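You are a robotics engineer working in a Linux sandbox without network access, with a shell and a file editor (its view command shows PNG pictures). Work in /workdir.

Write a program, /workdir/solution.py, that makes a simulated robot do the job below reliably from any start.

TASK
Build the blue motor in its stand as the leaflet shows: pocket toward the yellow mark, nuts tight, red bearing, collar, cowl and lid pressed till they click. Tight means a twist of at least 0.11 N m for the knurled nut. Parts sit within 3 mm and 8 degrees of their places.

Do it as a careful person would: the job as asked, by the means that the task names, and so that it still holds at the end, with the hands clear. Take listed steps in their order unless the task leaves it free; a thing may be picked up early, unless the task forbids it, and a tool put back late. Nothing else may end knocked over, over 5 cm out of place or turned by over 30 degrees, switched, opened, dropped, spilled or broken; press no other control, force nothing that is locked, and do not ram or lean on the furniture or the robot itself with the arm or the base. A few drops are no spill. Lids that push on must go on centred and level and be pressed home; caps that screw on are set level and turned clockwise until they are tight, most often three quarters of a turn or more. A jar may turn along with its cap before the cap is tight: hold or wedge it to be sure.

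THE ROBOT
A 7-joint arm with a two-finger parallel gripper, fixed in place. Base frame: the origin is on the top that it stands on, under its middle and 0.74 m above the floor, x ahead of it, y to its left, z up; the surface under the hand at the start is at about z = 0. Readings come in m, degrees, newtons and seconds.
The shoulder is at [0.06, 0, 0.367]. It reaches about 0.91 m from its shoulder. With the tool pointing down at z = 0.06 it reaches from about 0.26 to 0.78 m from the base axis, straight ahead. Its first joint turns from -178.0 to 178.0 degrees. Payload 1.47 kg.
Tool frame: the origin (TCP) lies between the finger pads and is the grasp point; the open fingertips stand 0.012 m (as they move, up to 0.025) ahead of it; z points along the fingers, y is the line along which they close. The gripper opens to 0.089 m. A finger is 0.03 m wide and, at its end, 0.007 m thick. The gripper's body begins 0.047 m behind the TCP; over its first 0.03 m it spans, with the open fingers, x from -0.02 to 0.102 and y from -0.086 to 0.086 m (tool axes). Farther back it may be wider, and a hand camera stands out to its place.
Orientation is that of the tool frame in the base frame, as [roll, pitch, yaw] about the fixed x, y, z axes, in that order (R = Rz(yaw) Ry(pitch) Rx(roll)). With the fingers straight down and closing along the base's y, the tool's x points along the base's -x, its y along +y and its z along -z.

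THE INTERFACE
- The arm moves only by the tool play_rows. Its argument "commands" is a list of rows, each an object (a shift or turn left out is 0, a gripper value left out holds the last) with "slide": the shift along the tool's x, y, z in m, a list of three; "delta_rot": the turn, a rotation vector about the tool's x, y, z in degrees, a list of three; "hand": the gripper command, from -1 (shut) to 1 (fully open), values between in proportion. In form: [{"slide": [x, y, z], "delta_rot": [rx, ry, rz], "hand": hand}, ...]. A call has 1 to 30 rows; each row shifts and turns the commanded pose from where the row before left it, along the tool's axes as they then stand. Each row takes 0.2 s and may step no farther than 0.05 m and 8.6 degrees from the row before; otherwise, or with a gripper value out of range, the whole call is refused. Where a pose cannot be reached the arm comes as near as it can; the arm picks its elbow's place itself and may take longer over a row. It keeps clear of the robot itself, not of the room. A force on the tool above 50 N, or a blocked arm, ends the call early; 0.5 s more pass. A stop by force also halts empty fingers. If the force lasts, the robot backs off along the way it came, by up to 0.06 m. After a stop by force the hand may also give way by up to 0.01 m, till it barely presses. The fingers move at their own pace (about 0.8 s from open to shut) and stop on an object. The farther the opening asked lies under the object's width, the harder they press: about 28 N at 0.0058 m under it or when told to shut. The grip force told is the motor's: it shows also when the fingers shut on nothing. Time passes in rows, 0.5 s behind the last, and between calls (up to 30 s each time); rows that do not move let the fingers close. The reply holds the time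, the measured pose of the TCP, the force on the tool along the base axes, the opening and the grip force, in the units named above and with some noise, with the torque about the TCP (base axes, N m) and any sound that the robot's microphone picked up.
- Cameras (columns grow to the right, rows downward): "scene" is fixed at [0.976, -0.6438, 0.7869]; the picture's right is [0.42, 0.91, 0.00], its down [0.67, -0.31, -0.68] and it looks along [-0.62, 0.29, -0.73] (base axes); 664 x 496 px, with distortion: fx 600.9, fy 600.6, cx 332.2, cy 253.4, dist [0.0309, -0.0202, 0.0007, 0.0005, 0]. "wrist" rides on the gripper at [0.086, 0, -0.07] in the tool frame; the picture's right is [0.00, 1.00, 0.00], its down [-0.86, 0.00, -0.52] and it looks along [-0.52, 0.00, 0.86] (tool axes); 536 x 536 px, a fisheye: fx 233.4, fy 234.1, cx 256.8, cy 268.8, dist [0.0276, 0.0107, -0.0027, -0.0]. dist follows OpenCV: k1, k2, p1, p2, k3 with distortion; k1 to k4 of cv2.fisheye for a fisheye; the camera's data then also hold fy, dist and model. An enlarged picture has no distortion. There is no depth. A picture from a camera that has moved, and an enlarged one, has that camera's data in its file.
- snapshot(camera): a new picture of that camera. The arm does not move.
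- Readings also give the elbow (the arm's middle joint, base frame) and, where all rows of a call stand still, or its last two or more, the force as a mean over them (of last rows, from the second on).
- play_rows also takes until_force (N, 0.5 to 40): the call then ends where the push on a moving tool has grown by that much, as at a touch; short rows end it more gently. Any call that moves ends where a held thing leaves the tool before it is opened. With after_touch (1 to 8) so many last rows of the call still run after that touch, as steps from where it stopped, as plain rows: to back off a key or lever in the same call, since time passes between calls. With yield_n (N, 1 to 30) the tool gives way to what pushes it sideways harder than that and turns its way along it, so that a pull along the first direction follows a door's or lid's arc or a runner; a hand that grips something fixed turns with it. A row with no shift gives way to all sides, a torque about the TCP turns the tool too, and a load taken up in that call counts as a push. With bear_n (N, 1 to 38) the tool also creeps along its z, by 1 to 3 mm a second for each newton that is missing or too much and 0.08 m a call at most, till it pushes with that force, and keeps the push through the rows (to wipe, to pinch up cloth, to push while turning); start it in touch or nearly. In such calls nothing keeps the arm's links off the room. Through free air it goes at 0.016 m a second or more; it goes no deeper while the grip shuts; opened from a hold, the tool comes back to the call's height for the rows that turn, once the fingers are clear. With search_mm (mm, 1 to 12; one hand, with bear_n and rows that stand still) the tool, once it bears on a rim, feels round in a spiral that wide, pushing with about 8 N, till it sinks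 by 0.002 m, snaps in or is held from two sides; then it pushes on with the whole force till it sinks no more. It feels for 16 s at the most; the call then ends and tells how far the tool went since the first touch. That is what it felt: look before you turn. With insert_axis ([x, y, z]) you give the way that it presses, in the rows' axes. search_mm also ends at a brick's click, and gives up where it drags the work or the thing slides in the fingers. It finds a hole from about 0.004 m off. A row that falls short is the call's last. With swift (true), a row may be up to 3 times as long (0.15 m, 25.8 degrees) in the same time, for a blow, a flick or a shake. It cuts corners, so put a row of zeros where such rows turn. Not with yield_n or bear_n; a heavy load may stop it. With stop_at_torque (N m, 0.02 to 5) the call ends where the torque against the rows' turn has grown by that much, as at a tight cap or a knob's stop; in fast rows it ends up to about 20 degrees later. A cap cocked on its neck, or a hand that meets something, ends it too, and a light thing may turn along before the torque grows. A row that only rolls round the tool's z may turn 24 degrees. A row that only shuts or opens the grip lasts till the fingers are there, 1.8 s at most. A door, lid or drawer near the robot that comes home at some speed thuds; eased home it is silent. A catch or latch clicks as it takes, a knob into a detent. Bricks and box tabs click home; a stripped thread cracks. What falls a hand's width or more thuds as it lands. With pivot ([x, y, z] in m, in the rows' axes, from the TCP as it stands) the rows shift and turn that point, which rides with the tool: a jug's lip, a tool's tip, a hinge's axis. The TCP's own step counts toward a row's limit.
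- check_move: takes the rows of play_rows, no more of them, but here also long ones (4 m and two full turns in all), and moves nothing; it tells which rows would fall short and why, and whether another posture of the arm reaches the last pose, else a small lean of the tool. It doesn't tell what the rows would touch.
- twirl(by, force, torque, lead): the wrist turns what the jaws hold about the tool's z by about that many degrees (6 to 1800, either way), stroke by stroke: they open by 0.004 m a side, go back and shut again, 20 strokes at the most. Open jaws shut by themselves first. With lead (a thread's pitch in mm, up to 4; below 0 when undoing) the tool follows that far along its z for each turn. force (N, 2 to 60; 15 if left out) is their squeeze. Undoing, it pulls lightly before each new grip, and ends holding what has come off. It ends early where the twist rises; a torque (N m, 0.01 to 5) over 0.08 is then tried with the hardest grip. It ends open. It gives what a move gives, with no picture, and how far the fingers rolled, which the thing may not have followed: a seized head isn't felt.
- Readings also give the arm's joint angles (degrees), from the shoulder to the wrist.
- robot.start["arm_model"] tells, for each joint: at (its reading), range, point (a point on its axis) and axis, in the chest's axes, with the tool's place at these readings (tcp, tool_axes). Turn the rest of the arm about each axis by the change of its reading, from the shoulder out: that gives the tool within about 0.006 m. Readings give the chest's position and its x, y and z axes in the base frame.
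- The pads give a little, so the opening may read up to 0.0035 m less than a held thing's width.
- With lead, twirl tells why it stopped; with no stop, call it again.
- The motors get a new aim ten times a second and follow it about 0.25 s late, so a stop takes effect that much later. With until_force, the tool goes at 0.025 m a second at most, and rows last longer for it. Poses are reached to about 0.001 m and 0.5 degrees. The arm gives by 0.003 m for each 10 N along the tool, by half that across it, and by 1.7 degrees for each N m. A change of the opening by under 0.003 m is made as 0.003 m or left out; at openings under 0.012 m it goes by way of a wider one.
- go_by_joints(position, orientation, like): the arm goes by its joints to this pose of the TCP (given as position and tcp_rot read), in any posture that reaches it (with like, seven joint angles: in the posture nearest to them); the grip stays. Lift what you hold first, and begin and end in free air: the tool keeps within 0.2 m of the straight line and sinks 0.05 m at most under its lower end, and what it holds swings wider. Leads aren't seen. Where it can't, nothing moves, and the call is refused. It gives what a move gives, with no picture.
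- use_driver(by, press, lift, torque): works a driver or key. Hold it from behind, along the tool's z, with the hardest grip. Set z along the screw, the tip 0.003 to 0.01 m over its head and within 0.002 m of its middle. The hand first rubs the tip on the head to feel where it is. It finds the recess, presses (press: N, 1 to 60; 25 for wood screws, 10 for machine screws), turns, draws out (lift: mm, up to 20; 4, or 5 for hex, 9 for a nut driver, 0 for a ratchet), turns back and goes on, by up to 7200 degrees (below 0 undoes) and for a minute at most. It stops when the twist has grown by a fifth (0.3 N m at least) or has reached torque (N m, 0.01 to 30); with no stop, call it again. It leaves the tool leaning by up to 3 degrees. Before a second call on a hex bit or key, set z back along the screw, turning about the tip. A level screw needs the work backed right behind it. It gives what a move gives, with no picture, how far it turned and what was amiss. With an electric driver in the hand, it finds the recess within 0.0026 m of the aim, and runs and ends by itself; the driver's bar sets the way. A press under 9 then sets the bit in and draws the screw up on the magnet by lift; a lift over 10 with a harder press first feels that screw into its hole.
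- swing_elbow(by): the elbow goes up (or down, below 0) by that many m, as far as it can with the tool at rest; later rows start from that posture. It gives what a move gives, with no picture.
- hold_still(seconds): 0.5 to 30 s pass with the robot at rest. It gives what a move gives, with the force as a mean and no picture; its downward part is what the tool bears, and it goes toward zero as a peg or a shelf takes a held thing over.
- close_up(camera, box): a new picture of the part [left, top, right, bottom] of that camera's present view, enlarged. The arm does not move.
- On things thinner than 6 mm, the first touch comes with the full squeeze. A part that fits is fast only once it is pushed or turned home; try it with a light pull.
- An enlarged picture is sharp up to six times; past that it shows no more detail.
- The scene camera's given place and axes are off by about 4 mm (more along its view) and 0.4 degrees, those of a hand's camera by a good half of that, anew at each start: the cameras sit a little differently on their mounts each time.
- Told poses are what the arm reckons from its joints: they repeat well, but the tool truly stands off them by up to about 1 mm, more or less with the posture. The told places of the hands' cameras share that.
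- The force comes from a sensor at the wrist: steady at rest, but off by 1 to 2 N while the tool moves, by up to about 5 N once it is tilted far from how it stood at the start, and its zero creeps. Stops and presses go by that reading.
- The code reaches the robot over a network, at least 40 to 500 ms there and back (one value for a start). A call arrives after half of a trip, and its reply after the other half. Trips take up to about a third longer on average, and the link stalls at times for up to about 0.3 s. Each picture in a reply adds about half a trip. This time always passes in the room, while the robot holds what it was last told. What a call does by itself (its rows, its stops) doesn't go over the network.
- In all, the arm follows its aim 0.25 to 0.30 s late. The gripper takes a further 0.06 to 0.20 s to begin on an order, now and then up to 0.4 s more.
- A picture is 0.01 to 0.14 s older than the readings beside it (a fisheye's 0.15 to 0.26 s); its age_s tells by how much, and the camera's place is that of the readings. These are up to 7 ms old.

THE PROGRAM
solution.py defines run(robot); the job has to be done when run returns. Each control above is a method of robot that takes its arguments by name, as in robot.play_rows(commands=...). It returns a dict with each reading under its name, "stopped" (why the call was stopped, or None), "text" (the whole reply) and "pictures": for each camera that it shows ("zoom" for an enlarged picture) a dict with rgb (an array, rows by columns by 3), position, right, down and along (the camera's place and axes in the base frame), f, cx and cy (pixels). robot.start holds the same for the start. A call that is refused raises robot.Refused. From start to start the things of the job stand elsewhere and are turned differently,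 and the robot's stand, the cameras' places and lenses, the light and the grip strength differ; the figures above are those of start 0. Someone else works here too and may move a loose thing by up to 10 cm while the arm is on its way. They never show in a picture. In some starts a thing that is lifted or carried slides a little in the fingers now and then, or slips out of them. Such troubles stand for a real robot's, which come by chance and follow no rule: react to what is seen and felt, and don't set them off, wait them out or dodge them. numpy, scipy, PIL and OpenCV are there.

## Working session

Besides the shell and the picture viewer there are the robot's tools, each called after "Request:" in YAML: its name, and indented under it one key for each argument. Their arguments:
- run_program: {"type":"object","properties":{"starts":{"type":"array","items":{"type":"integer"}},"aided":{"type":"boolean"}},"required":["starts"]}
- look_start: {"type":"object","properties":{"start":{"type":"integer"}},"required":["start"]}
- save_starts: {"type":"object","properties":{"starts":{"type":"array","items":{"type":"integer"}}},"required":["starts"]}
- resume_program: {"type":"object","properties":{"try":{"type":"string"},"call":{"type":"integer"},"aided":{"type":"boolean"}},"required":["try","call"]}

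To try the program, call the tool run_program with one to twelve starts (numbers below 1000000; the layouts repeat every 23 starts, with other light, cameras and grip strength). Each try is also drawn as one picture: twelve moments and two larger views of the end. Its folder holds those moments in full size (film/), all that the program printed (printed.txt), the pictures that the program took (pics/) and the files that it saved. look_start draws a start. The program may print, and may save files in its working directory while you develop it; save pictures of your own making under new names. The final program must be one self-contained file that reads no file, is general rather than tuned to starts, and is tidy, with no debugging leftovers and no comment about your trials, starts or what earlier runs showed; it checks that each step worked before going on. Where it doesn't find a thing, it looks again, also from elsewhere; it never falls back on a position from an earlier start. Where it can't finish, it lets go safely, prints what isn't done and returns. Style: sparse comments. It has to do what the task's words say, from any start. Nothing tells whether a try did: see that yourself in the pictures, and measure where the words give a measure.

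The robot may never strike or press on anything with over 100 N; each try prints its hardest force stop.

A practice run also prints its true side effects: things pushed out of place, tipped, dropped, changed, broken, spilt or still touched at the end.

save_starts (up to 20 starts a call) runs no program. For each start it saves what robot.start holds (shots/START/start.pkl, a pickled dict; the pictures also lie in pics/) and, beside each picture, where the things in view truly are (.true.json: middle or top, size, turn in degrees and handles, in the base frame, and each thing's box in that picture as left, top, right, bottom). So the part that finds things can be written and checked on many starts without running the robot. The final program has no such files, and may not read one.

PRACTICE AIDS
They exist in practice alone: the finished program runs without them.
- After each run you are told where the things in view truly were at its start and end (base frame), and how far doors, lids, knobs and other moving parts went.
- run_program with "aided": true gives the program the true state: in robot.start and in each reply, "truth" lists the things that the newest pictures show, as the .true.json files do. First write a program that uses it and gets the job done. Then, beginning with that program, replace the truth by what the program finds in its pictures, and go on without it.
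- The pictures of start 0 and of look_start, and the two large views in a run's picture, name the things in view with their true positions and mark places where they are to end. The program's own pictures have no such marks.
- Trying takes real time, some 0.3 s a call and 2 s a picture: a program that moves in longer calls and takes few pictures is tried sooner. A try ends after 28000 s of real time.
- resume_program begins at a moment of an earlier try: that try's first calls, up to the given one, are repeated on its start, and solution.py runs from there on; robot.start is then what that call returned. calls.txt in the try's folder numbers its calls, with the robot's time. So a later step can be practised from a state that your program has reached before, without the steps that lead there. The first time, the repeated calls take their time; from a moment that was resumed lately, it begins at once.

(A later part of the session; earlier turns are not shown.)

```bash
cd /workdir && cat src/e_parts.py src/h_find.py
```

```text
def post(radius, top, x=0.0, y=0.0, half=0.0):
    """Solids are rows of x, y, yaw, half sides, corner radius and top."""
    return np.array([x * MM, y * MM, 0, half * MM, half * MM, radius * MM, top * MM])


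def placed_solids(solids, p, yaw):
    solids = np.array(solids)
    solids[:, :2] = solids[:, :2] @ turn("z", yaw)[:2, :2].T + p[:2]
    return solids + [0, 0, yaw, 0, 0, 0, p[2]]


@dataclass(eq=False)
class Kind:
    """A part's drawing. It is gripped across width, with the fingertips tips above its foot.

    Where it matters, the hand's heading is the part's turn plus across, give or take whole periods.
    The drawing of a part that has fallen over names its upright kind.
    """
    name: str
    radius: float
    height: float
    width: float
    tips: float
    edges: list
    solids: list = None
    period: float = 0.0
    across: float = 0.0
    upright: "Kind" = None

    def __post_init__(self):
        self.solids = self.solids or [post(self.radius, self.height)]
        sizes = np.array([self.radius, self.height, self.width, self.tips])
        self.radius, self.height, self.width, self.tips = sizes * MM
        self.grip = (self.tips + self.height) / 2
        self.edges = np.vstack(self.edges)
        self.family = self.upright or self


def lying(kind, profile, marks=()):
    """A round part on its side, its foot toward its turn. profile gives its radius from one height to another."""
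    half, thick = kind.height / MM / 2, max(r for _, _, r in profile)
    grip = next(r for low, high, r in profile if low < half < high)
    foot, head = profile[0][2], profile[-1][2]
    edges = [side(half, -0.8 * r, 0.8 * r, thick, NOT_GREEN, (a,)) for r, a in ((foot, 0), (head, 180))]
    solids = []
    for low, high, r in profile:
        for s in (-1, 1):
            edges.append(side(r, s * (half - low - 1), s * (half - high + 1), thick, NOT_GREEN, (180 + 90 * s,)))
        solids.append(np.array([half - (low + high) / 2, 0, 0, (high - low) / 2, r, 0, thick + r]) * MM)
    return Kind(kind.name, np.hypot(half, foot), 2 * thick, 2 * grip, 1, [*edges, *marks], solids, 360, upright=kind)


def upturned(kind, edges):
    sizes = np.array([kind.radius, kind.height, kind.width]) / MM
    return Kind(kind.name, *sizes, 1, edges, kind.solids, kind.period, upright=kind)


ROD = 26.5
POCKET_OUT = 49.5
DRIVE = Kind("drive end shield", 45, 79, 80, 58,
             [circle(7.6, 4, DARK), circle(14.7, 12.2, ANY), side(31.85, -20, 20, 9, LIGHT)],
             [post(0, 12, half=32), *(post(5, 79, *c) for c in corners(ROD))], period=90, across=45)
RED_BEARING = Kind("red bearing", 13, 8, 26, 2,
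                   [circle(10.63, 8, RED), circle(7.14, 8, less(RED)), circle(5.22, 8, DARK)])
STATOR = Kind("stator", 64, 50, 62, 34,
              [circle(31, 50, BLUE), circle(28.6, 50, DARK), circle(17.2, 38.3, DARK),
               circle(13.1, 31, DARK, y=-POCKET_OUT), circle(15.1, 31, ANY, y=-POCKET_OUT)],
              [post(31.5, 50), post(15, 31, y=-POCKET_OUT)], period=90)
ROTOR = Kind("rotor", 16.5, 128, 8, 88, [circle(15.0, 78.5, LIGHT), circle(1.4, 128, LIGHT, count=24)],
             [post(16.5, 80), post(5, 128)])
SPACER = Kind("spacer", 7.5, 7, 15, 1.5, [circle(7.25, 6.5, ANY), circle(4.5, 6.5, DARK)])
GREEN_BEARING = Kind("green bearing", 11, 7, 22, 1.5,
                     [circle(8.8, 7, GREEN), circle(6.07, 7, less(GREEN)), circle(4.17, 7, DARK)])
SHIELD = Kind("fan end shield", 45, 17, 64, 3.5,
              [circle(5.13, 17, DARK), side(31.85, -28, 28, 10.7, LIGHT),
               *(circle(3.6, 10.7, DARK, *c, 30) for c in corners(ROD))],
              [post(0, 11, half=32), post(26, 14), post(13, 17)], period=90)
NUT = Kind("knurled nut", 8, 14, 15.9, 6, [circle(7.4, 14, BRASS), circle(2.7, 14, DARK)])
FAN = Kind("fan", 22.5, 12.5, 44, 1, [circle(3.2, 12.4, DARK), circle(22.5, 1.7, LIGHT)])
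COLLAR = Kind("collar", 7.5, 8, 14.8, 2, [circle(7.5, 7.5, WARM), circle(3.18, 7.5, DARK)])
COWL = Kind("cowl", 28.5, 36, 57, 20, [*(circle(r, 36.3, LIGHT) for r in (11.6, 16.6, 21.5)),
                                        *(circle(r, 36.3, DARK) for r in (14.3, 19.3, 24.3))])
CAPACITOR = Kind("capacitor", 13, 44, 22, 32, [circle(8, 44.2, LIGHT), circle(11, 41.3, YELLOW)])
LID = Kind("lid", 15, 18, 30, 7, [circle(14, 18, ANY), circle(15, 17, ANY)])
KINDS = (DRIVE, RED_BEARING, STATOR, ROTOR, SPACER, GREEN_BEARING, SHIELD, NUT, FAN, COLLAR, COWL, CAPACITOR, LID)
LYING_ROTOR = lying(ROTOR, [(0, 42, 4.3), (42, 48, 5.7), (48, 80, 16.5), (80, 106, 3.4), (106, 128, 2.6)])
LYING_NUT = lying(NUT, [(0, 3.3, 5.9), (3.3, 14, 7.95)],
                  [side(3.7, s * 6.5, s * 7.5, 8, NOT_GREEN, (0, 0)) for s in (-1, 1)])
SLUMPED_NUT = Kind(NUT.name, 10, 16, 15.9, 1,
                   [*(placed(circle(r, 7, tone, count=30), 8.3 * MM * UP, turn("y", -56))
                      for r, tone in ((7.4, ANY), (2.7, DARK))), side(7.95, -3, 3, 8, NOT_GREEN, (90, 270))],
                   period=360, upright=NUT)
LYING_SPACER, LYING_COLLAR = lying(SPACER, [(0, 7, 7.5)]), lying(COLLAR, [(0, 8, 7.4)])
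LYING_FAN, LYING_LID = lying(FAN, [(0, 12.5, 22.2)]), lying(LID, [(0, 18, 15)])
LYING_CAPACITOR = lying(CAPACITOR, [(0, 41, 11), (42, 44, 8.5)], [side(15.5, -7, 7, 21, YELLOW, (0, 0, 0))])
LYING_SHIELD = Kind(SHIELD.name, 33, 64, 64, 20,
                    [side(5.2, -30, 30, 64, LIGHT, (0,)), side(-1.9, -30, 30, 64, DARK, (0,)),
                     side(31.8, -2, 2, 64, LIGHT, (90, 270))],
                    [np.array([0, 0, 0, 8.5, 32, 0, 64]) * MM], period=360, upright=SHIELD)
LYING_DRIVE = Kind(DRIVE.name, 55, 64, 58, 42,
                   [placed(edges, -2 * MM * UP, turn("y", -3)) for edges in (
                       side(39.5, -30, 30, 64, LIGHT, (0,)), side(31, -22, 22, 64, DARK, (0,)),
                       *(side(ROD + r, s * -26, s * 32, 58.5, tone, (180 - 90 * s,))
                         for s in (-1, 1) for r, tone in ((1.8, LIGHT), (-1.8, DARK))))],
                   [np.array([0, 0, 0, 40, 32, 0, 64]) * MM], period=360, upright=DRIVE)
UPTURNED = {SHIELD: upturned(SHIELD, [circle(11.2, 17, ANY), circle(27.4, 17, ANY), side(31.85, -28, 28, 14.2, LIGHT),
                                      *(circle(3.6, 14.2, DARK, *c, 20) for c in corners(ROD))]),
            NUT: upturned(NUT, [circle(7.7, 10.7, BRASS), circle(3.8, 14, DARK)]),
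            FAN: upturned(FAN, [circle(3.2, 12.5, DARK), circle(22.5, 12.5, LIGHT)]),
            LID: upturned(LID, [circle(15, 18, NOT_GREEN), circle(12.95, 18, DARK)])}
ON_ITS_SIDE = {UPTURNED[kind.upright]: kind for kind in (LYING_SHIELD, LYING_NUT, LYING_FAN, LYING_LID)}
TWINS = {NUT: COLLAR, COLLAR: NUT}  # alike in glare; the fingers tell them apart
MOTOR = Kind("motor", 64, 145, 0, 0, [circle(1, 0, ANY)],
             [post(3, 120, half=32), post(29, 146), post(15, 100, y=-POCKET_OUT)])
REST = Kind("rotor rest", 56, 48, 80, 0, [side(29.8, -25, 25, 48, WARM), circle(7.4, 48, DARK)],
            [post(0, 8, half=40), post(0, 49, half=30)], period=90)
STAND = Kind("stand", 93, 49, 0, 0,
             [circle(12, 40, DARK), side(39.85, -14, 14, 40, WARM), side(65.7, -45, 45, 5.2, BLUE),
              *(circle(5, 10, LIGHT, *c, 24) for c in corners(56))],
             [post(0, 6, half=66), post(0, 49, half=40), *(post(6, 11, *c) for c in corners(56)),
              *(post(1, 7.5, x, -54, half=10) for x in (-16, 0, 16))], period=360)
SHAFT_TIP = Kind("shaft", 4, 138, 0, 0, [circle(1.4, 138, LIGHT, count=24)])
POCKET = Kind("pocket", 15, 31, 30, 25, [circle(13.1, 31, DARK), circle(15.1, 31, ANY)])
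PLATE = 0.006
ROBOT_SOLIDS = np.array([[0, 0.047, 0, 0.09, 0.125, 0, 0.1], post(120, 100), post(65, 420, SHOULDER[0] / MM)])
BASE, BASE_HEADROOM = np.array([[-0.137, -0.126, 0], [0.137, 0.22, 0.1]]), 0.068


@dataclass(eq=False)
class Part:
    """A part with the middle of its foot at p.

    One that was dropped may rest on another thing. Then lean is its rotation vector, and p lies under its grip.
    """
    kind: Kind
    p: np.ndarray
    yaw: float = 0.0
    sure: float = 1.0
    lean: tuple = ()
    dropped: bool = False
    doubts: int = 0
    misses: list = field(default_factory=list)

    @property
    def trust(self):
        return self.sure - 0.2 * self.doubts

    @property
    def axes(self):
        tipped = Rotation.from_rotvec([*self.lean, 0], degrees=True).as_matrix() if self.lean else np.eye(3)
        return tipped @ turn("z", self.yaw)

    @property
    def under_foot(self):
        return at_height(self.p - self.kind.grip * self.axes[:, 2], self.p[2])

    def lay(self, edges):
        axes = self.axes
        return placed(edges, self.under_foot + min(self.kind.radius, 0.036) * np.hypot(*axes[:2, 2]) * UP, axes)

    @property
    def edges(self):
        return self.lay(self.kind.edges)

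    @property
    def solids(self):
        return placed_solids(self.kind.solids, self.p, self.yaw)

    @property
    def footprint(self):
        cells = Grid(self.p, 0.07, 0.07, 0.004, self.yaw).points(self.p[2] + MM).reshape(-1, 3)
        return cells[solid_distance(self.solids, cells) < 0.002]


def best_place(view, part, span, cell, turns=(0,)):
    """The part, shifted and turned to where its edges stand out most."""
    shifts = Grid(part.p, span, span, cell).points(part.p[2]).reshape(-1, 1, 3)
    best = (-np.inf, part)
    for yaw in part.yaw + np.array(turns if part.kind.period else (0,)):
        trial = np.repeat(placed(part.kind.edges[::2], 0, turn("z", yaw))[None], len(shifts), 0)
        trial[..., :3] += shifts
        strength = edge_strength(view, trial, 0.7 * cell)
        if strength.max() > best[0]:
            best = (strength.max(), Part(part.kind, shifts[strength.argmax(), 0], yaw))
    return best[1]


def fit_place(views, part):
    """The part where its drawing lies on the pictures' edges; sure is the share that does."""
    def scene(x):
        grown = np.hstack([edges[:, :3] + 0.5 * MM * np.tanh(2 * x[4]) * edges[:, 3:6], edges[:, 3:]])
        return [(view, Part(part.kind, x[:3] * MM, x[3], lean=tuple(x[5:])).lay(grown)) for view in views]

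    edges = part.kind.edges
    prior = np.r_[0, 0, 0.3 if len(views) > 1 else 100, 0.05 if part.kind.period else 100, 1, [0.02] * len(part.lean)]
    x, quality = fit_edges(scene, np.r_[part.p / MM, part.yaw, 0, part.lean], prior=prior)
    return Part(part.kind, at_height(x * MM, part.p[2]), x[3], quality, tuple(x[5:]))


def fit_leaning(view, flat):
    """The part as it rests on some other thing, where that fits the picture clearly better than flat."""
    tipped = [replace(flat, lean=tuple(angle * toward(a)[:2])) for angle in (8, 18) for a in range(0, 360, 45)]
    fits = (fit_place([view], replace(part, p=2 * part.p - part.under_foot)) for part in tipped)
    best = max(fits, key=lambda part: part.sure)
    return best if 4 < np.hypot(*best.lean) < 40 and best.sure > flat.sure + 0.15 else flat
# What each part looks like from above: colour, height, inner and outer radius (mm), and the share of it in that ring.
LOOKS = {
    DRIVE: [("white", 12, 16, 25, 1), ("white", 9, 28, 31, 1), ("white", 4, 0, 6, 0), ("white", 9, 48, 54, 0)],
    RED_BEARING: [("red", 8, 7.8, 10, 1), ("red", 8, 0, 5, 0), ("red", 8, 12.5, 16, 0)],
    STATOR: [("orange", 44, 20, 24, 1), ("blue", 50, 28.5, 31, 1), ("orange", 44, 0, 12, 0)],
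    ROTOR: [("white", 78, 5, 14, 1), ("white", 78, 17, 21, 0), ("bench", 50, 0, 15, 0)],
    SPACER: [("brass", 7, 5, 6.8, 1), ("brass", 7, 0, 2.5, 0), ("brass", 7, 3, 3.8, 0), ("brass", 7, 9, 12, 0)],
    GREEN_BEARING: [("green", 7, 6.8, 8.1, 1), ("green", 7, 0, 4, 0), ("green", 7, 10, 14, 0),
                    ("white", 7, 9.4, 10.4, 1)],
    SHIELD: [("white", 13, 7, 31, 1), ("white", 17, 0, 4, 0), ("white", 17, 5.5, 7, 1), ("white", 11, 48, 54, 0)],
    NUT: [("brass", 14, 4.5, 6.8, 1), ("brass", 14, 3.3, 4.2, 1), ("brass", 14, 0, 2, 0), ("brass", 14, 9, 12, 0)],
    FAN: [("white", 8, 5, 15, 1), ("white", 2, 17, 21, 1), ("white", 12, 0, 2.5, 0), ("white", 2, 26, 30, 0)],
    COLLAR: [("amber", 8, 4.2, 6.8, 1), ("brass", 8, 0, 2, 0), ("orange", 8, 10, 13, 0)],
    COWL: [("blue", 36, 0, 6, 1), ("blue", 36, 24.5, 27, 1), ("blue", 4, 25, 28, 1), ("blue", 20, 42, 48, 0)],
    CAPACITOR: [("brass", 44, 0, 2.5, 1), ("brass", 44, 3, 9.5, 1), ("yellow", 41, 9, 10.5, 1), ("bench", 4, 8, 12, 0),
                ("yellow", 24, 30, 36, 0)],
    LID: [("grey", 18, 0, 12.5, 1), ("grey", 18, 18, 22, 0)],
    LYING_DRIVE: [("white", 58, 24, 42, 0.3), ("white", 58, 0, 16, 0), ("white", 58, 52, 60, 0)],
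    LYING_ROTOR: [("bench", 16, 0, 15, 0), ("bench", 16, 25, 32, 1), ("blue", 16, 0, 15, 0), ("wood", 16, 0, 15, 0)],
    LYING_SHIELD: [("white", 64, 0, 3, 1), ("white", 64, 24, 31, 0.09), ("white", 64, 8, 42, 0)],
    LYING_NUT: [("golden", 8, 0, 2.5, 1), ("golden", 8, 2.5, 6, 1), ("golden", 8, 13, 16, 0)],
    LYING_SPACER: [("golden", 8, 0, 3, 1), ("golden", 8, 10, 13, 0)],
    LYING_COLLAR: [("amber", 8, 0, 3, 1), ("amber", 8, 10, 13, 0)],
    LYING_CAPACITOR: [("golden", 12, 0, 9, 1), ("bench", 12, 0, 9, 0), ("golden", 12, 27, 32, 0)],
    LYING_FAN: [("white", 38, 0, 4, 1), ("bench", 22, 14, 20, 1), ("white", 22, 27, 31, 0)],
    LYING_LID: [("grey", 24, 0, 7, 1), ("grey", 15, 20, 24, 0)],
    REST: [("wood", 48, 10, 28, 1), ("bench", 8, 0, 38, 0), ("wood", 8, 60, 68, 0)],
}


def colours(rgb):
    """How much each pixel is of each colour. Glare bleaches brass and shifts orange toward yellow."""
    hue, saturation, value = np.moveaxis(cv2.cvtColor(rgb, cv2.COLOR_RGB2HSV), -1, 0)

    def tint(middle, spread):
        return ramp(np.abs(wrap(hue - middle)), spread + 5, spread)

    reddish = ramp(hue + 20 * np.minimum(saturation, 0.65), 53, 50) * tint(30, 16)
    bench = tint(144, 35) * ramp(saturation, 0.06, 0.11) * ramp(saturation, 0.42, 0.34)
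    yellow = tint(52, 18) * ramp(value, 130, 160) * (1 - 0.55 * reddish)
    orange = reddish * ramp(saturation, 0.2, 0.3) * ramp(value, 70, 110)
    white = ramp(saturation, 0.22, 0.14) * ramp(value, 135, 160) * (1 - bench)
    return {"red": tint(0, 12) * ramp(saturation, 0.15, 0.3),
            "orange": orange,
            "amber": np.maximum(orange, 0.35 * yellow * ramp(saturation, 0.2, 0.3)),
            "golden": np.maximum(tint(48, 16) * ramp(saturation, 0.2, 0.3), 0.7 * white),
            "brass": np.maximum(yellow, white),
            "yellow": yellow * ramp(saturation, 0.1, 0.2),
            "wood": tint(33, 10) * ramp(saturation, 0.2, 0.3) * ramp(value, 70, 100),
            "green": tint(142, 14) * ramp(saturation, 0.2, 0.3) * ramp(value, 125, 150),
            "blue": tint(214, 12) * ramp(saturation, 0.22, 0.34),
            "grey": ramp(saturation, 0.12, 0.07) * ramp(value, 175, 155) * ramp(value, 45, 60),
            "white": white, "bench": bench}


def likeness(view, grid, kinds):
    """For each kind, how well its look fits at each cell of the grid."""
    shares = colours(view.rgb)
    pixels = cache(lambda z: np.clip(view.project(grid.points(z * MM)), -9, 1e4).astype(np.float32))
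    plan = cache(lambda colour, z: cv2.remap(shares[colour].astype(np.float32), pixels(z), None, cv2.INTER_LINEAR))
    scores = {}
    for kind in kinds:
        scores[kind] = view.holds(pixels(LOOKS[kind][0][1]), 8).astype(np.float32)
        for colour, z, inner, outer, due in LOOKS[kind]:
            share = grid.ring_mean(plan(colour, z), inner * MM, outer * MM)
            scores[kind] *= np.minimum(share / due, 1) if due else 1 - share
    return scores


def sight(view, kind, p, dropped):
    """The part of this kind that fits best near p; sure is the quality of the fit."""
    if kind.upright and kind not in ON_ITS_SIDE:
        shapes = (LYING_NUT, SLUMPED_NUT) if kind.upright is NUT else (kind,)
        roughs = (best_place(view, Part(shape, p), 0.006, 1.5 * MM, np.arange(0, 360, 5)) for shape in shapes)
        turned = (best_place(view, replace(rough, yaw=rough.yaw + a), 3 * MM, 0.75 * MM, range(-4, 5))
                  for rough in roughs for a in range(0, 360, 90))
        return max((fit_place([view], part) for part in turned), key=lambda part: part.sure)
    dropped, kind = dropped or kind.upright, kind.family
    turns = np.arange(0, 360 if kind is STATOR else 90, 3)
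    rough = best_place(view, Part(kind, p), 0.003 + 0.1 * (kind.radius + kind.height), 1.5 * MM, turns[::3])
    flat = fit_place([view], best_place(view, rough, 1.5 * MM, 0.75 * MM, turns - turns[-1] / 2))
    if dropped and kind in UPTURNED:
        over = fit_place([view], best_place(view, Part(UPTURNED[kind], flat.p, flat.yaw), 4 * MM, 0.5 * MM))
        if over.sure > 0.85:
            return over
    return fit_leaning(view, flat) if dropped and flat.sure < 0.7 and kind is not ROTOR else flat


def in_line(view, part, room):
    """Whether the line of sight to a part meets something in the room, before or behind it."""
    ray = part.p + LOOKS[part.kind][0][1] * MM * UP - view.origin
    line = view.origin + ray * (part.p[2] + np.arange(1, 150, 2)[:, None] * MM - view.origin[2]) / ray[2]
    return room.distance(line).min() <= 0


def spot_parts(view, grid, kinds, fixed, built, fallen):
    """The parts that stand in this view. A weak match in line with a better one, or with the motor, doesn't count."""
    found = []
    for kind, score in likeness(view, grid, kinds).items():
        count = 10 if kind is NUT or kind.upright else 4
        for like, xy in grid.peaks(score, 0.12, max(0.012, 0.7 * kind.radius), count):
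            if fixed.distance(fixed.ground(xy)[None] + MM * UP)[0] > 0:
                part = sight(view, kind, fixed.ground(xy), kind in fallen and like > 0.25)
                sure = part.sure * np.sqrt(like) * (0.8 if part.lean else 1)
                found.append(replace(part, kind=kind, sure=sure, dropped=kind.family in fallen))
    kept = []
    for part in sorted(found, key=lambda part: -part.sure):
        room = fixed.plus(built + kept)
        foot = part.p + MM * UP + circle(0.0 if part.dropped else 0.3 * part.kind.width / MM, 0, ANY, count=8)[:, :3]
        if part.sure > 0.3 and room.distance(foot).min() > 0 and (part.sure > 0.5 or not in_line(view, part, room)):
            kept.append(part)
    return kept


def find_leaflet(view, stand, yaw):
    """The middle of the leaflet's foot, its turn, and how much of the foot shows."""
    def foot(yaw):
        grid = Grid(middle, 0.32, 0.07, 2 * MM, yaw)
        shares = colours(view.plan(grid, 0.0))
        step = np.roll(shares["white"], -1, 0) * np.roll(shares["bench"], 2, 0) * np.roll(shares["bench"], 5, 0)
        score = cv2.blur(np.float32(step), (round(2 * LEAFLET_HALF / grid.cell), 1), borderType=cv2.BORDER_CONSTANT)
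        return *grid.peaks(score, -1, 0.1, 1)[0], yaw

    middle = stand + 0.23 * toward(yaw + 90)
    share, xy, yaw = max((foot(a) for a in yaw + np.arange(-14, 14.1, 0.5)), key=lambda fit: fit[0])
    return at_height(xy, 0), yaw, share
```

```bash
cd /workdir && cat src/j_job.py; cat trace.py stress.py mk.sh cov.py mkx.py
```

```text
@dataclass
class Seat:
    """Heights (mm) of a part's foot where it meets its place and where it rests, and the push that gets it there.

    The fingertips can go no lower than floor. A part that clicks is then pressed, with the fingers gap apart,
    till they stand at the height home.
    """
    entry: float
    rest: float
    push: float = 5
    presses: tuple = ()
    home: float = 0.0
    gap: float = 0.0
    floor: float = 0.0


FIRM = (15, 20, 25, 30, 34, 38)
SEATS = {
    DRIVE: Seat(49, 40, 8),
    RED_BEARING: Seat(52, 44, presses=FIRM, home=52.3, floor=53),
    STATOR: Seat(53, 49, 8),
    ROTOR: Seat(54, 10, 8),
    SPACER: Seat(138, 90, floor=93.6),
    GREEN_BEARING: Seat(138, 97),
    SHIELD: Seat(124, 96, 8),
    NUT: Seat(119, 111.7, 4),
    FAN: Seat(138, 114.7),
    COLLAR: Seat(138, 127, presses=FIRM, home=135.1, gap=0.0085),
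    COWL: Seat(130, 107, presses=FIRM, home=142.8),
    CAPACITOR: Seat(80, 53),
    LID: Seat(97, 83, presses=(8, 11, 14, 17, 20), home=101.1),
}
OUTBOARD = (POCKET, CAPACITOR, LID)
NUT_TOP, NUT_PITCH, NUT_TORQUE = 0.121, 0.8, 0.15


class Job(Bench):
    def __init__(self, robot):
        super().__init__(robot)
        self.done = []

    def build(self):
        self.persist(self.find_stand)
        self.frame = Part(DRIVE, self.stand, self.yaw)
        self.persist(self.survey)
        self.persist(self.clear_stand)
        for kind in KINDS:
            for _ in range(self.wanted(kind) + 2):
                if self.wanted(kind):
                    self.persist(self.put_in, kind)
                    self.persist(self.finish, self.built[-1])
            if self.wanted(kind):
                raise Trouble(f"the {kind.name} does not stay in its place")
            self.done.append(kind)

    def persist(self, step, *args):
        trouble = None
        for _ in range(7):
            try:
                self.start_over(trouble)
                return step(*args)
            except (Slipped, Blocked) as new:
                trouble = new
        raise trouble

    def place_of(self, kind):
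        if kind is NUT:
            x, y = corners(ROD * MM)[(0, 2, 1, 3)[sum(part.kind is NUT for part in self.built)]]
            p = self.frame.p + turn("z", self.frame.yaw) @ [x, y, 0]
        elif kind in OUTBOARD:
            p = self.pocket
        else:
            p = self.shaft if kind in (SPACER, GREEN_BEARING, FAN, COLLAR) else self.frame.p
        return at_height(p, SEATS[kind].rest * MM)

    def square_heading(self, offset=0.0):
        az = azimuth(self.stand)
        return az + wrap(self.frame.yaw - offset - az, 90)

    def heading_for(self, kind):
        if kind in OUTBOARD:
            outward = wrap(self.yaw - 90 - azimuth(self.stand))
            return azimuth(self.stand) + (outward if abs(outward) < 110 else wrap(outward, 180))
        if kind is STATOR:
            return self.yaw - self.held.yaw
        return self.square_heading(self.held.yaw if kind.period else 0.0)

    def put_in(self, kind):
        """Gets a part into its place, where it may also have dropped from the fingers."""
        if kind is CAPACITOR:
            self.straighten()
        try:
            heading = self.bring(kind)
            self.insert(self.place_of(kind), heading, SEATS[kind])
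        except Slipped:
            if self.held.kind is not kind or apart(self.foot, self.place_of(kind)) > 0.006:
                raise
            self.free_hand()
        self.built.append(Part(kind, self.place_of(kind), self.frame.yaw))

    def finish(self, part):
        """Lets go of a part in its place, makes it fast and checks it. One that is not there counts as loose again."""
        kind = part.kind
        if kind is NUT:
            self.screw_down(part)
            return
        if self.held:
            self.let_go()
        if SEATS[kind].presses:
            self.press(part)
        if self.inspect(part) is None:
            self.fallen.add(kind)
            self.built.remove(part)
        elif kind in (STATOR, SHIELD):
            self.straighten()

    def bring(self, kind):
        """Holds a part over its place. One that has slid in the fingers is put down and gripped anew."""
        for regrips_left in (2, 1, 0):
            self.take(kind)
            self.arm.clicked, heading = False, self.heading_for(kind)
            first, sure = self.in_hand()
            self.carry(self.holding_at(at_height(self.place_of(kind), self.hover()), heading))
            self.arm.raise_elbow()
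            last, still = self.in_hand()
            if np.linalg.norm(last - first) < 2 * MM and still > 0.6 * sure:
                self.held.foot += np.clip(last, -1.5 * MM, 1.5 * MM) * [0.5, 1, 0] * (still > 0.3)
                break
            if regrips_left:
                self.fallen.add(kind)
                self.set_down(slack=0.035)
        return heading

    def in_hand(self):
        """How far off its place in the tool frame the camera sees the held part, and how well."""
        arm, held = self.arm, self.held
        arm.rest()
        part = Part(held.kind, self.foot, arm.pose.heading + held.yaw)
        view = self.eye.look(part.edges, 0.008)
        seen = fit_place([view], best_place(view, part, 6 * MM, 0.75 * MM))
        return (seen.p - part.p) @ arm.axes, seen.sure

    def insert(self, place, heading, seat):
        """Lowers the held part into its place, feeling for it where it stops short."""
        arm, kind = self.arm, self.held.kind
        lowest = max(seat.rest * MM, seat.floor * MM - kind.tips)
        for _ in range(3):
            self.align(self.holding_at(at_height(place, self.foot[2]), heading))
            over = self.holding_at(at_height(place, (seat.entry + 3) * MM), heading)
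            if arm.move(over, step=0.005, until_force=8):
                self.align(over)
            arm.bear(seat.push, 2 + (self.foot[2] - lowest) / 0.014, yield_n=3)
            if self.foot[2] > lowest + 0.003:
                arm.bear(8, 1, search_mm=3)
                arm.bear(seat.push, 1 + max(0.0, self.foot[2] - lowest) / 0.014, yield_n=3)
            if self.foot[2] < lowest + 0.003:
                return
            self.go(arm.pose.at(over.p[2] + 0.005), step=0.005)
        raise Blocked(f"the {kind.name} does not go into its place")

    def touch(self, place, heading, height, gap=0.0):
        """Sets the fingertips down lightly on what stands at this place."""
        arm = self.arm
        over = Pose(at_height(place, height + 0.007 + tip_reach(gap)), heading)
        self.go(arm.pose.at(max(TRAVEL, arm.p[2])))
        arm.grip(gap)
        self.travel(over.shifted(0.015 * UP))
        self.align(over.shifted(0.015 * UP))
        if arm.move(over, step=0.004, until_force=4):
            self.align(over)
        arm.bear(4, 2.4, yield_n=3)

    def press(self, part):
        arm, seat = self.arm, SEATS[part.kind]
        for attempt in range(4):
            heading = self.heading_for(part.kind)
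            if attempt % 2 and part.kind is COLLAR:
                heading -= np.copysign(90, wrap(heading - azimuth(self.stand)))
            self.touch(part.p, heading, seat.home * MM + 0.002, seat.gap)
            for force in seat.presses:
                if not arm.clicked and arm.tips[2] / MM > seat.home - 3:
                    arm.bear(force, 2.4, yield_n=8)
            height = arm.tips[2] / MM - seat.home
            arm.bear(3, 1.6, yield_n=8)
            self.go(arm.pose.shifted(0.01 * UP), step=0.005)
            if height < (2.5 if arm.clicked else 0.3):
                return
            arm.clicked, part = False, self.inspect(part) or part
        raise Trouble(f"the {part.kind.name} does not click home")

    def straighten(self):
        """Turns the stator in its seat, by shutting the fingers on its pocket, till that faces the mark."""
        outward = -toward(self.yaw + 90)
        place = at_height(self.frame.p + POCKET_OUT * MM * outward, SEATS[STATOR].rest * MM)
        for tries_left in (2, 1, 0):
            seen = self.inspect(Part(POCKET, at_height(self.pocket, place[2])))
            if seen is None:
                raise Trouble("the pocket is not to be seen")
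            off = abs((seen.p - place) @ toward(self.yaw))
            if off < (2 if tries_left else 5) * MM:
                return
            pose = grasp_pose(place + 0.005 * outward, POCKET.width, POCKET.tips, self.heading_for(POCKET), 0, 0)
            self.travel(pose.at(TRAVEL))
            self.arm.grip(POCKET.width + 2 * off + 0.008)
            if tries_left and self.arm.move(pose, step=0.005, until_force=8):
                self.arm.grip(0)
                self.arm.grip(POCKET.width + 0.008)
                self.pocket = place
        raise Trouble("the pocket does not face the mark")

    def straddle(self, nut, tips):
        """Brings the open fingers round a nut on its rod, to where they end at the height tips (mm) when shut."""
        arm = self.arm
        arm.grip(NUT.width + 0.009)
        if apart(arm.p, nut.p) > 0.005:
            self.travel(Pose(at_height(nut.p, TRAVEL), self.square_heading()))
        pose = Pose(at_height(nut.p, tips * MM + tip_reach(NUT.width)), arm.pose.heading)
        arm.move(pose, step=0.004, until_force=8)
        self.align(pose.at(arm.p[2]))

    def screw_down(self, nut):
        """Twirls a nut till it stops twice at the torque, and feels that it has come all the way down."""
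        arm = self.arm
        self.held, arm.holding = None, 0.0
        for _ in range(3):
            self.straddle(nut, 118)
            arm.grip(0)
            there, stops = arm.opening > 0.7 * NUT.width, 0
            for tips in (118.5, 117.5, *[115.5] * 5):
                if there and stops < 2:
                    self.straddle(nut, tips)
                    rolled = arm.twirl(by=1800, lead=NUT_PITCH, torque=NUT_TORQUE, force=15)["fingers rolled"]
                    twist = re.search(r"([\d.]+) N m", arm.stopped)
                    tight = "rose to the torque" in arm.stopped or twist and float(twist[1]) > 0.125
                    stops = 0 if not tight else stops + 1 if abs(rolled) < 45 else 1
            arm.grip(NUT.width + 0.009)
            self.go(arm.pose.shifted(0.015 * UP), step=0.005)
            self.go(arm.pose.at(TRAVEL))
            arm.unwind()
            if not there:
                self.fallen.add(NUT)
                self.built.remove(nut)
                return
            self.touch(nut.p, self.square_heading(), NUT_TOP)
            height = arm.tips[2] - NUT_TOP
            self.go(arm.pose.shifted(0.01 * UP), step=0.005)
            if height < 0.0018 and stops == 2:
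                return
        raise Trouble("a nut is not tight")

    def locate(self, kind, place, back):
        """Where a part sits near this place, and the view of it from above."""
        part = Part(kind, place, self.yaw if kind is STATOR else self.frame.yaw)
        heading = self.heading_for(kind) if kind in OUTBOARD else self.square_heading()
        self.travel(self.eye.above(place - back * toward(heading), heading, TRAVEL))
        view = self.look_at(part, 0.008)
        return fit_place([view], best_place(view, part, 4 * MM, 0.75 * MM, range(-12, 13, 3))), view

    def inspect(self, fitted):
        """The part as it sits in its place, or None. The next ones' places are taken from it."""
        kind = fitted.kind
        for back in (0.0, 0.02, -0.015):
            part, view = self.locate(kind, fitted.p, back)
            if part.sure > 0.58:
                break
        else:
            return None
        if kind in (DRIVE, SHIELD):
            self.frame = part
        elif kind is RED_BEARING:
            self.frame.p = part.p
        elif kind is STATOR:
            self.pocket = part.p - POCKET_OUT * MM * toward(part.yaw + 90)
        elif kind in OUTBOARD:
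            self.pocket = part.p
        if kind in (ROTOR, SPACER, SHIELD, FAN):
            tip = fit_place([view], best_place(view, Part(SHAFT_TIP, at_height(part.p, 0)), 2 * MM, 0.25 * MM))
            self.shaft = tip.p if tip.sure > 0.6 else part.p
        return part


def run(robot):
    job = Job(robot)
    try:
        job.build()
    except Exception as trouble:
        print(f"Stopped: {trouble}. Not done:", ", ".join(kind.name for kind in KINDS if kind not in job.done))
    with suppress(Trouble, robot.Refused):
        job.withdraw()


# ---- development tracing (not part of the final program)
import pickle,time,traceback
np.set_printoptions(precision=1,suppress=True,linewidth=200)
TR={'drive end shield':DRIVE,'blue motor stator':STATOR,'cage rotor':ROTOR,'bearing spacer':SPACER,'green sealed bearing':GREEN_BEARING,'fan end shield':SHIELD,'cooling fan':FAN,'little yellow capacitor':CAPACITOR,'red sealed bearing':RED_BEARING,'knurled nut':NUT,'fan collar':COLLAR,'blue fan cowl':COWL,'pocket lid':LID}
LOG=open('log.txt','w',buffering=1)
def log(*a): print(f'[{PX.n}]',*a,file=LOG)
class Proxy:
    def __init__(s,r): s.r=r; s.n=0; s.start=r.start; s.Refused=r.Refused; s.last=r.start; s.truth=[]
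    def __getattr__(s,k):
        f=getattr(s.r,k)
        def g(**a):
            s.n+=1; s.last=r=f(**a)
            if r.get('truth') and k in('close_up','snapshot'): s.truth=r['truth']
            if k in('twirl',) or (r.get('stopped') or 'heard' in r['text'] or 'short' in r['text'] or 'out of reach' in r['text']): log('   *',k,{x:y for x,y in a.items() if x!='commands'},extra(r))
            return r
        return g
def extra(r):
    return ' | '.join(l for l in r['text'].split('\n') if not l.startswith(('time','position','tcp_rot','ft_force','moment','grip_','joint','elbow','chest','truth')))[:300]
def rel(p): return (np.array(p)-JOB.stand)@turn('z',JOB.yaw)*1000 if hasattr(JOB,'stand') else np.array(p)*1000
def tru(kind,p):
    T=[t for t in PX.truth if TR.get(t['name']) in (kind,kind.upright or kind)]
    if not T: return ''
    t=min(T,key=lambda t:apart(t['centre'],p)); return f"TRUE {rel(t['centre'])} z{t['foot_top_z']} tilt{t['tilt']} yaw{t['yaw']}"
def hook(cls,name,after):
    f=getattr(cls,name)
    def g(s,*a,**k):
        r=f(s,*a,**k); after(s,r,*a,**k); return r
    setattr(cls,name,g)
def where(): return ('foot',rel(JOB.foot)) if JOB.held else ('tips',rel(JOB.arm.tips))
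hook(Bench,'survey',lambda s,r:log('survey',s.stand*1000,'%.1f'%s.yaw,'mount',s.eye.mount.ravel()*1000,s.eye.bias.ravel()*1000,'gain',s.eye.gain.round(2).tolist(),' '.join('%s:%.2f'%(p.kind.name[:5],p.sure) for p in s.loose)) or pickle.dump((s.stand,s.yaw,(s.eye.mount,s.eye.bias),s.eye.gain,s.fixed.leaflet,s.fixed.leaflet_yaw),open('cal.pkl','wb')))
hook(Bench,'sweep',lambda s,r,m,*a:log('sweep',rel(m)))
hook(Bench,'measure',lambda s,r,p:log('measure' if r else 'measure MISS',p.kind.name+(' UPTURNED' if p.kind in ON_ITS_SIDE else ' LYING %.0f'%p.yaw*bool(p.kind.upright))+(' LEAN %.0f'%np.hypot(*p.lean) if p.lean else ''),rel(p.p),'%.2f'%p.sure,tru(p.kind,p.p),'extra:',[(x.kind.name[:5],round(float(x.sure),2),rel(x.p).round()[:2].tolist()) for x in s.loose if x.sure and s.wanted(x.kind) and x not in s.known(x.kind)]))
hook(Bench,'lift',lambda s,r,p,g,v=None:log('lift' if r else 'lift FAIL',p.kind.name,rel(p.p),'cost %.1f tilt %d'%(g.cost,g.pose.tilt),'roll %.0f w %.1f'%(g.pose.roll,s.arm.opening*1000),s.held and s.held.foot*1000,'' if r else str(p.misses[-1][1])+tru(p.kind,p.p)))
hook(Bench,'set_down',lambda s,r,*a,**k:log('set_down',rel(s.loose[-1].p)))
hook(Arm,'bear',lambda s,r,f,t,**k:log('  bear',f,*k,*where(),'w %.1f'%(s.opening*1000),r.get('mean force','')))
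hook(Arm,'twirl',lambda s,r,**k:log('  screw',rel(s.tips),r.get('fingers rolled'),r['stopped']))
hook(Job,'in_hand',lambda s,r:log('  in hand',s.held.kind.name[:5],'d',r[0]*1000,'q %.2f'%r[1],rel(s.foot),'w %.1f'%(s.arm.opening*1000),tru(s.held.kind,s.foot)))
hook(Job,'locate',lambda s,r,k,p,b:log('  locate',k.name,rel(r[0].p),'yaw %.1f q %.2f'%(wrap(r[0].yaw-s.yaw),r[0].sure),tru(k,p)))
hook(Job,'finish',lambda s,r,k:log('DONE' if k in s.built else 'NOT THERE',k.kind.name,'t %.0f'%s.arm.reply['time'],'shaft',rel(s.shaft) if hasattr(s,'shaft') else ''))
_so=Bench.start_over
def so(s,t):
    if t is None: return
    k=s.held and s.held.kind; p=s.held and s.foot
    log('TROUBLE',repr(t),k and k.name,s.held and rel(p)); _so(s,t); log('after',k and tru(k,p))
Bench.start_over=so
_init=Job.__init__
def init(s,robot):
    global JOB
    JOB=s; _init(s,robot)
Job.__init__=init
_run=run
def run(robot):
    global PX
    PX=Proxy(robot); t=time.time(); c=time.process_time()
    try: _run(PX)
    except Exception: traceback.print_exc(file=LOG); print(traceback.format_exc()[-400:])
    print('built',len(JOB.built),'calls',PX.n,'real %.0f cpu %.0f'%(time.time()-t,time.process_time()-c))
_build=Job.build
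def build(s):
    try: _build(s)
    except Exception: traceback.print_exc(file=LOG); raise
Job.build=build
hook(Bench,'detour',lambda s,r,g,room:log('  via',rel(s.arm.p)[:2],rel(r.p)[:2],rel(g.p)[:2]))
JL=open('joints.txt','w',buffering=1)
_note=Arm.note
def note(s,r,**k):
    p=np.array(r['position']); P=Pose.of(p,Rotation.from_euler("xyz",r["tcp_rot"],degrees=True).as_matrix()); az=azimuth(p)
    print(PX.n,'r %.2f az %.0f z %.2f roll %.0f tilt %.0f'%(apart(p,SHOULDER),az,p[2],P.roll,P.tilt),np.round(r['joint angles']).astype(int).tolist(),'out %.2f'%np.cross(toward(az),np.array(r['elbow'])-SHOULDER)[2],'wall %.3f'%(rel(np.array(r['elbow']))[1]/1000 if 'JOB' in globals() and hasattr(JOB,'stand') else 0),file=JL)
    return _note(s,r,**k)
Arm.note=note
hook(Arm,'go_by_joints',lambda s,r,g:log('go_by_joints',np.round(s.reply['joint angles'])))
hook(Bench,'look_on_stand',lambda s,r,k:log('on stand',k.name,[(rel(p.p),round(p.sure,2),p.lean) for p in s.known(k)],tru(k,s.stand)))

RNG=None; ARMED=False
_carry=Bench.carry
def carry(s,*a,**k):
    global RNG,ARMED
    RNG=RNG or np.random.default_rng(int(s.stand[0]*1e7))
    ARMED=RNG.random()<0.12
    try: _carry(s,*a,**k)
    finally: ARMED=False
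Bench.carry=carry
_follow=Arm.follow
def follow(s,poses,**o):
    if not ARMED: return _follow(s,poses,**o)
    h=JOB.held; ok=[k for k,p in enumerate(poses) if 2<k<len(poses)-4 and apart(p.p+p.axes@h.foot,JOB.stand)>0.062+0.5*h.kind.radius]
    if not ok: return _follow(s,poses,**o)
    k=RNG.choice(ok); cut=max(0,k-6)
    if cut: _follow(s,poses[:cut])
    n=len(s.rows(poses[cut:k])); rows=s.rows(poses[cut:k+3]); rows[n-1]['hand']=float(min(1,2*(s.opening+0.008)/JAW_SPAN-1))
    s.holding=0; s.note(s.robot.play_rows(commands=rows),lost_aim=True); s.rest(1.0)
    s.move(s.pose.shifted(0.09*UP)); s.grip(0)
    raise Slipped('test')
Arm.follow=follow
_insert=Job.insert
def insert(s,place,heading,seat):
    if RNG.random()<0.2:
        a=s.arm; z=RNG.uniform(seat.entry*MM+0.003,s.foot[2])
        s.align(s.holding_at(at_height(place,s.foot[2]),heading))
        a.move(s.holding_at(at_height(place,z),heading),step=0.005,until_force=8)
        log('TROUBLE test drop at seat',s.held.kind.name,'%.0f mm over entry'%(z*1000-seat.entry))
        h=a.holding; a.holding=0; a.grip(min(a.opening+0.006,JAW_SPAN)); a.rest(0.5); a.grip(0)
        raise Slipped('test')
    return _insert(s,place,heading,seat)
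Job.insert=insert
#!/bin/bash
cd /workdir
python3 - "$@" <<'P'
import glob,sys
s='\n\n'.join(open(f).read() for f in sorted(glob.glob('src/[a-y]_*.py')))
for f in sys.argv[1:]: s+=open(f).read()
open('solution.py','w').write(s); compile(s,'s','exec')
P
from rec import *
from multiprocessing import Pool
import collections
CAL={}
for f in sorted(glob.glob('runs/0[4-6][0-9]_start*/cal.pkl')):
    r,s=map(int,re.findall(r'(\d+)_start(\d+)',f)[0])
    if r>=44: CAL[s%23]=(r,s)
def built_before(kind,stand,yaw):
    j=Job.__new__(Job); j.built=[]; j.frame=Part(DRIVE,stand,yaw); j.shaft=stand; j.pocket=stand-0.0495*toward(yaw+90)
    for k in KINDS[:KINDS.index(kind.family)]+(NUT,)*0:
        for _ in range(4 if k is NUT else 1): j.built.append(Part(k,j.place_of(k),yaw))
    return j.built
KS=dict(red=RED_BEARING,spacer=SPACER,green=GREEN_BEARING,nut=NUT,lnut=LYING_NUT,fan=FAN,collar=COLLAR,lid=LID,cap=CAPACITOR,lcap=LYING_CAPACITOR,lrotor=LYING_ROTOR,shield=SHIELD,cowl=COWL,stator=STATOR)
def one(a):
    name,L=a; kind=KS[name]; R=np.random.default_rng(L); stand,yaw,_,_,fixed=cal(*CAL[L]); room=fixed.plus(built_before(kind,stand,yaw)); out=[]
    while len(out)<12:
        q=R.uniform(-0.14,0.14,3)*[1,1,0]; p=stand+turn('z',yaw)@q; part=Part(kind,fixed.ground(p),R.uniform(0,360))
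        fp=part.footprint; edge=np.abs((fp-stand)@turn('z',yaw))[:,:2].max(1)
        on=part.p[2]>0
        if on and room.distance(fp+MM*UP).min()<=0: continue
        if not on and not 0.064<edge.min()<0.09: continue
        if on and q[1]<-0.04 and abs(q[0])<0.025: continue
        g=plan_grasp(part,room,False); out.append((name,L,on,q*1000,part.yaw-yaw,g and (g.cost,g.pose.roll,g.pose.tilt)))
    return out
if __name__=='__main__':
    names=sys.argv[1:] or list(KS)
    O=[x for o in Pool(8).map(one,[(n,L) for n in names for L in CAL]) for x in o]; pickle.dump(O,open('v/cov.pkl','wb'))
    for n in names:
        print(n,*['%s %d/%d'%('plate' if on else 'bench',sum(x[5] is None for x in O if x[0]==n and x[2]==on),sum(1 for x in O if x[0]==n and x[2]==on)) for on in (False,True)],end=' | ')
"""mkx.py RUN START exp.py : solution = src + trace + restored calibration + experiment(job)"""
import sys,pickle,subprocess,numpy as np
r,s,f=sys.argv[1:4]
stand,yaw,(mount,bias),gain,lp,ly=pickle.load(open(f'runs/{int(r):03d}_start{s}/cal.pkl','rb'))
A=lambda x:'np.array(%r)'%np.array(x).tolist()
open('v/_x.py','w').write(f'''
def restore(robot,built=()):
    job=Job(robot); job.stand,job.yaw={A(stand)},{float(yaw)}; e=job.eye; e.mount,e.bias,e.gain={A(mount)},{A(bias)},{A(gain)}
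    job.fixed=Room(np.vstack([ROBOT_SOLIDS,Part(STAND,job.stand,job.yaw).solids]),{A(lp)},{float(ly)})
    job.frame=Part(DRIVE,job.stand,job.yaw); job.shaft=job.stand; job.pocket=job.stand-0.0495*toward(job.yaw+90)
    for k in built: job.built.append(Part(k,job.place_of(k),job.yaw))
    return job
'''+open(f).read()+'''
def run(robot):
    global PX
    PX=Proxy(robot)
    if 'wrist' not in robot.start.get('pictures',{}): PX.start=dict(robot.start,pictures=robot.snapshot(camera='wrist')['pictures']); PX.n+=1
    try: experiment(PX)
    except Exception: traceback.print_exc(file=LOG); print(traceback.format_exc()[-600:])
''')
subprocess.run(['./mk.sh','trace.py','v/_x.py'])
```

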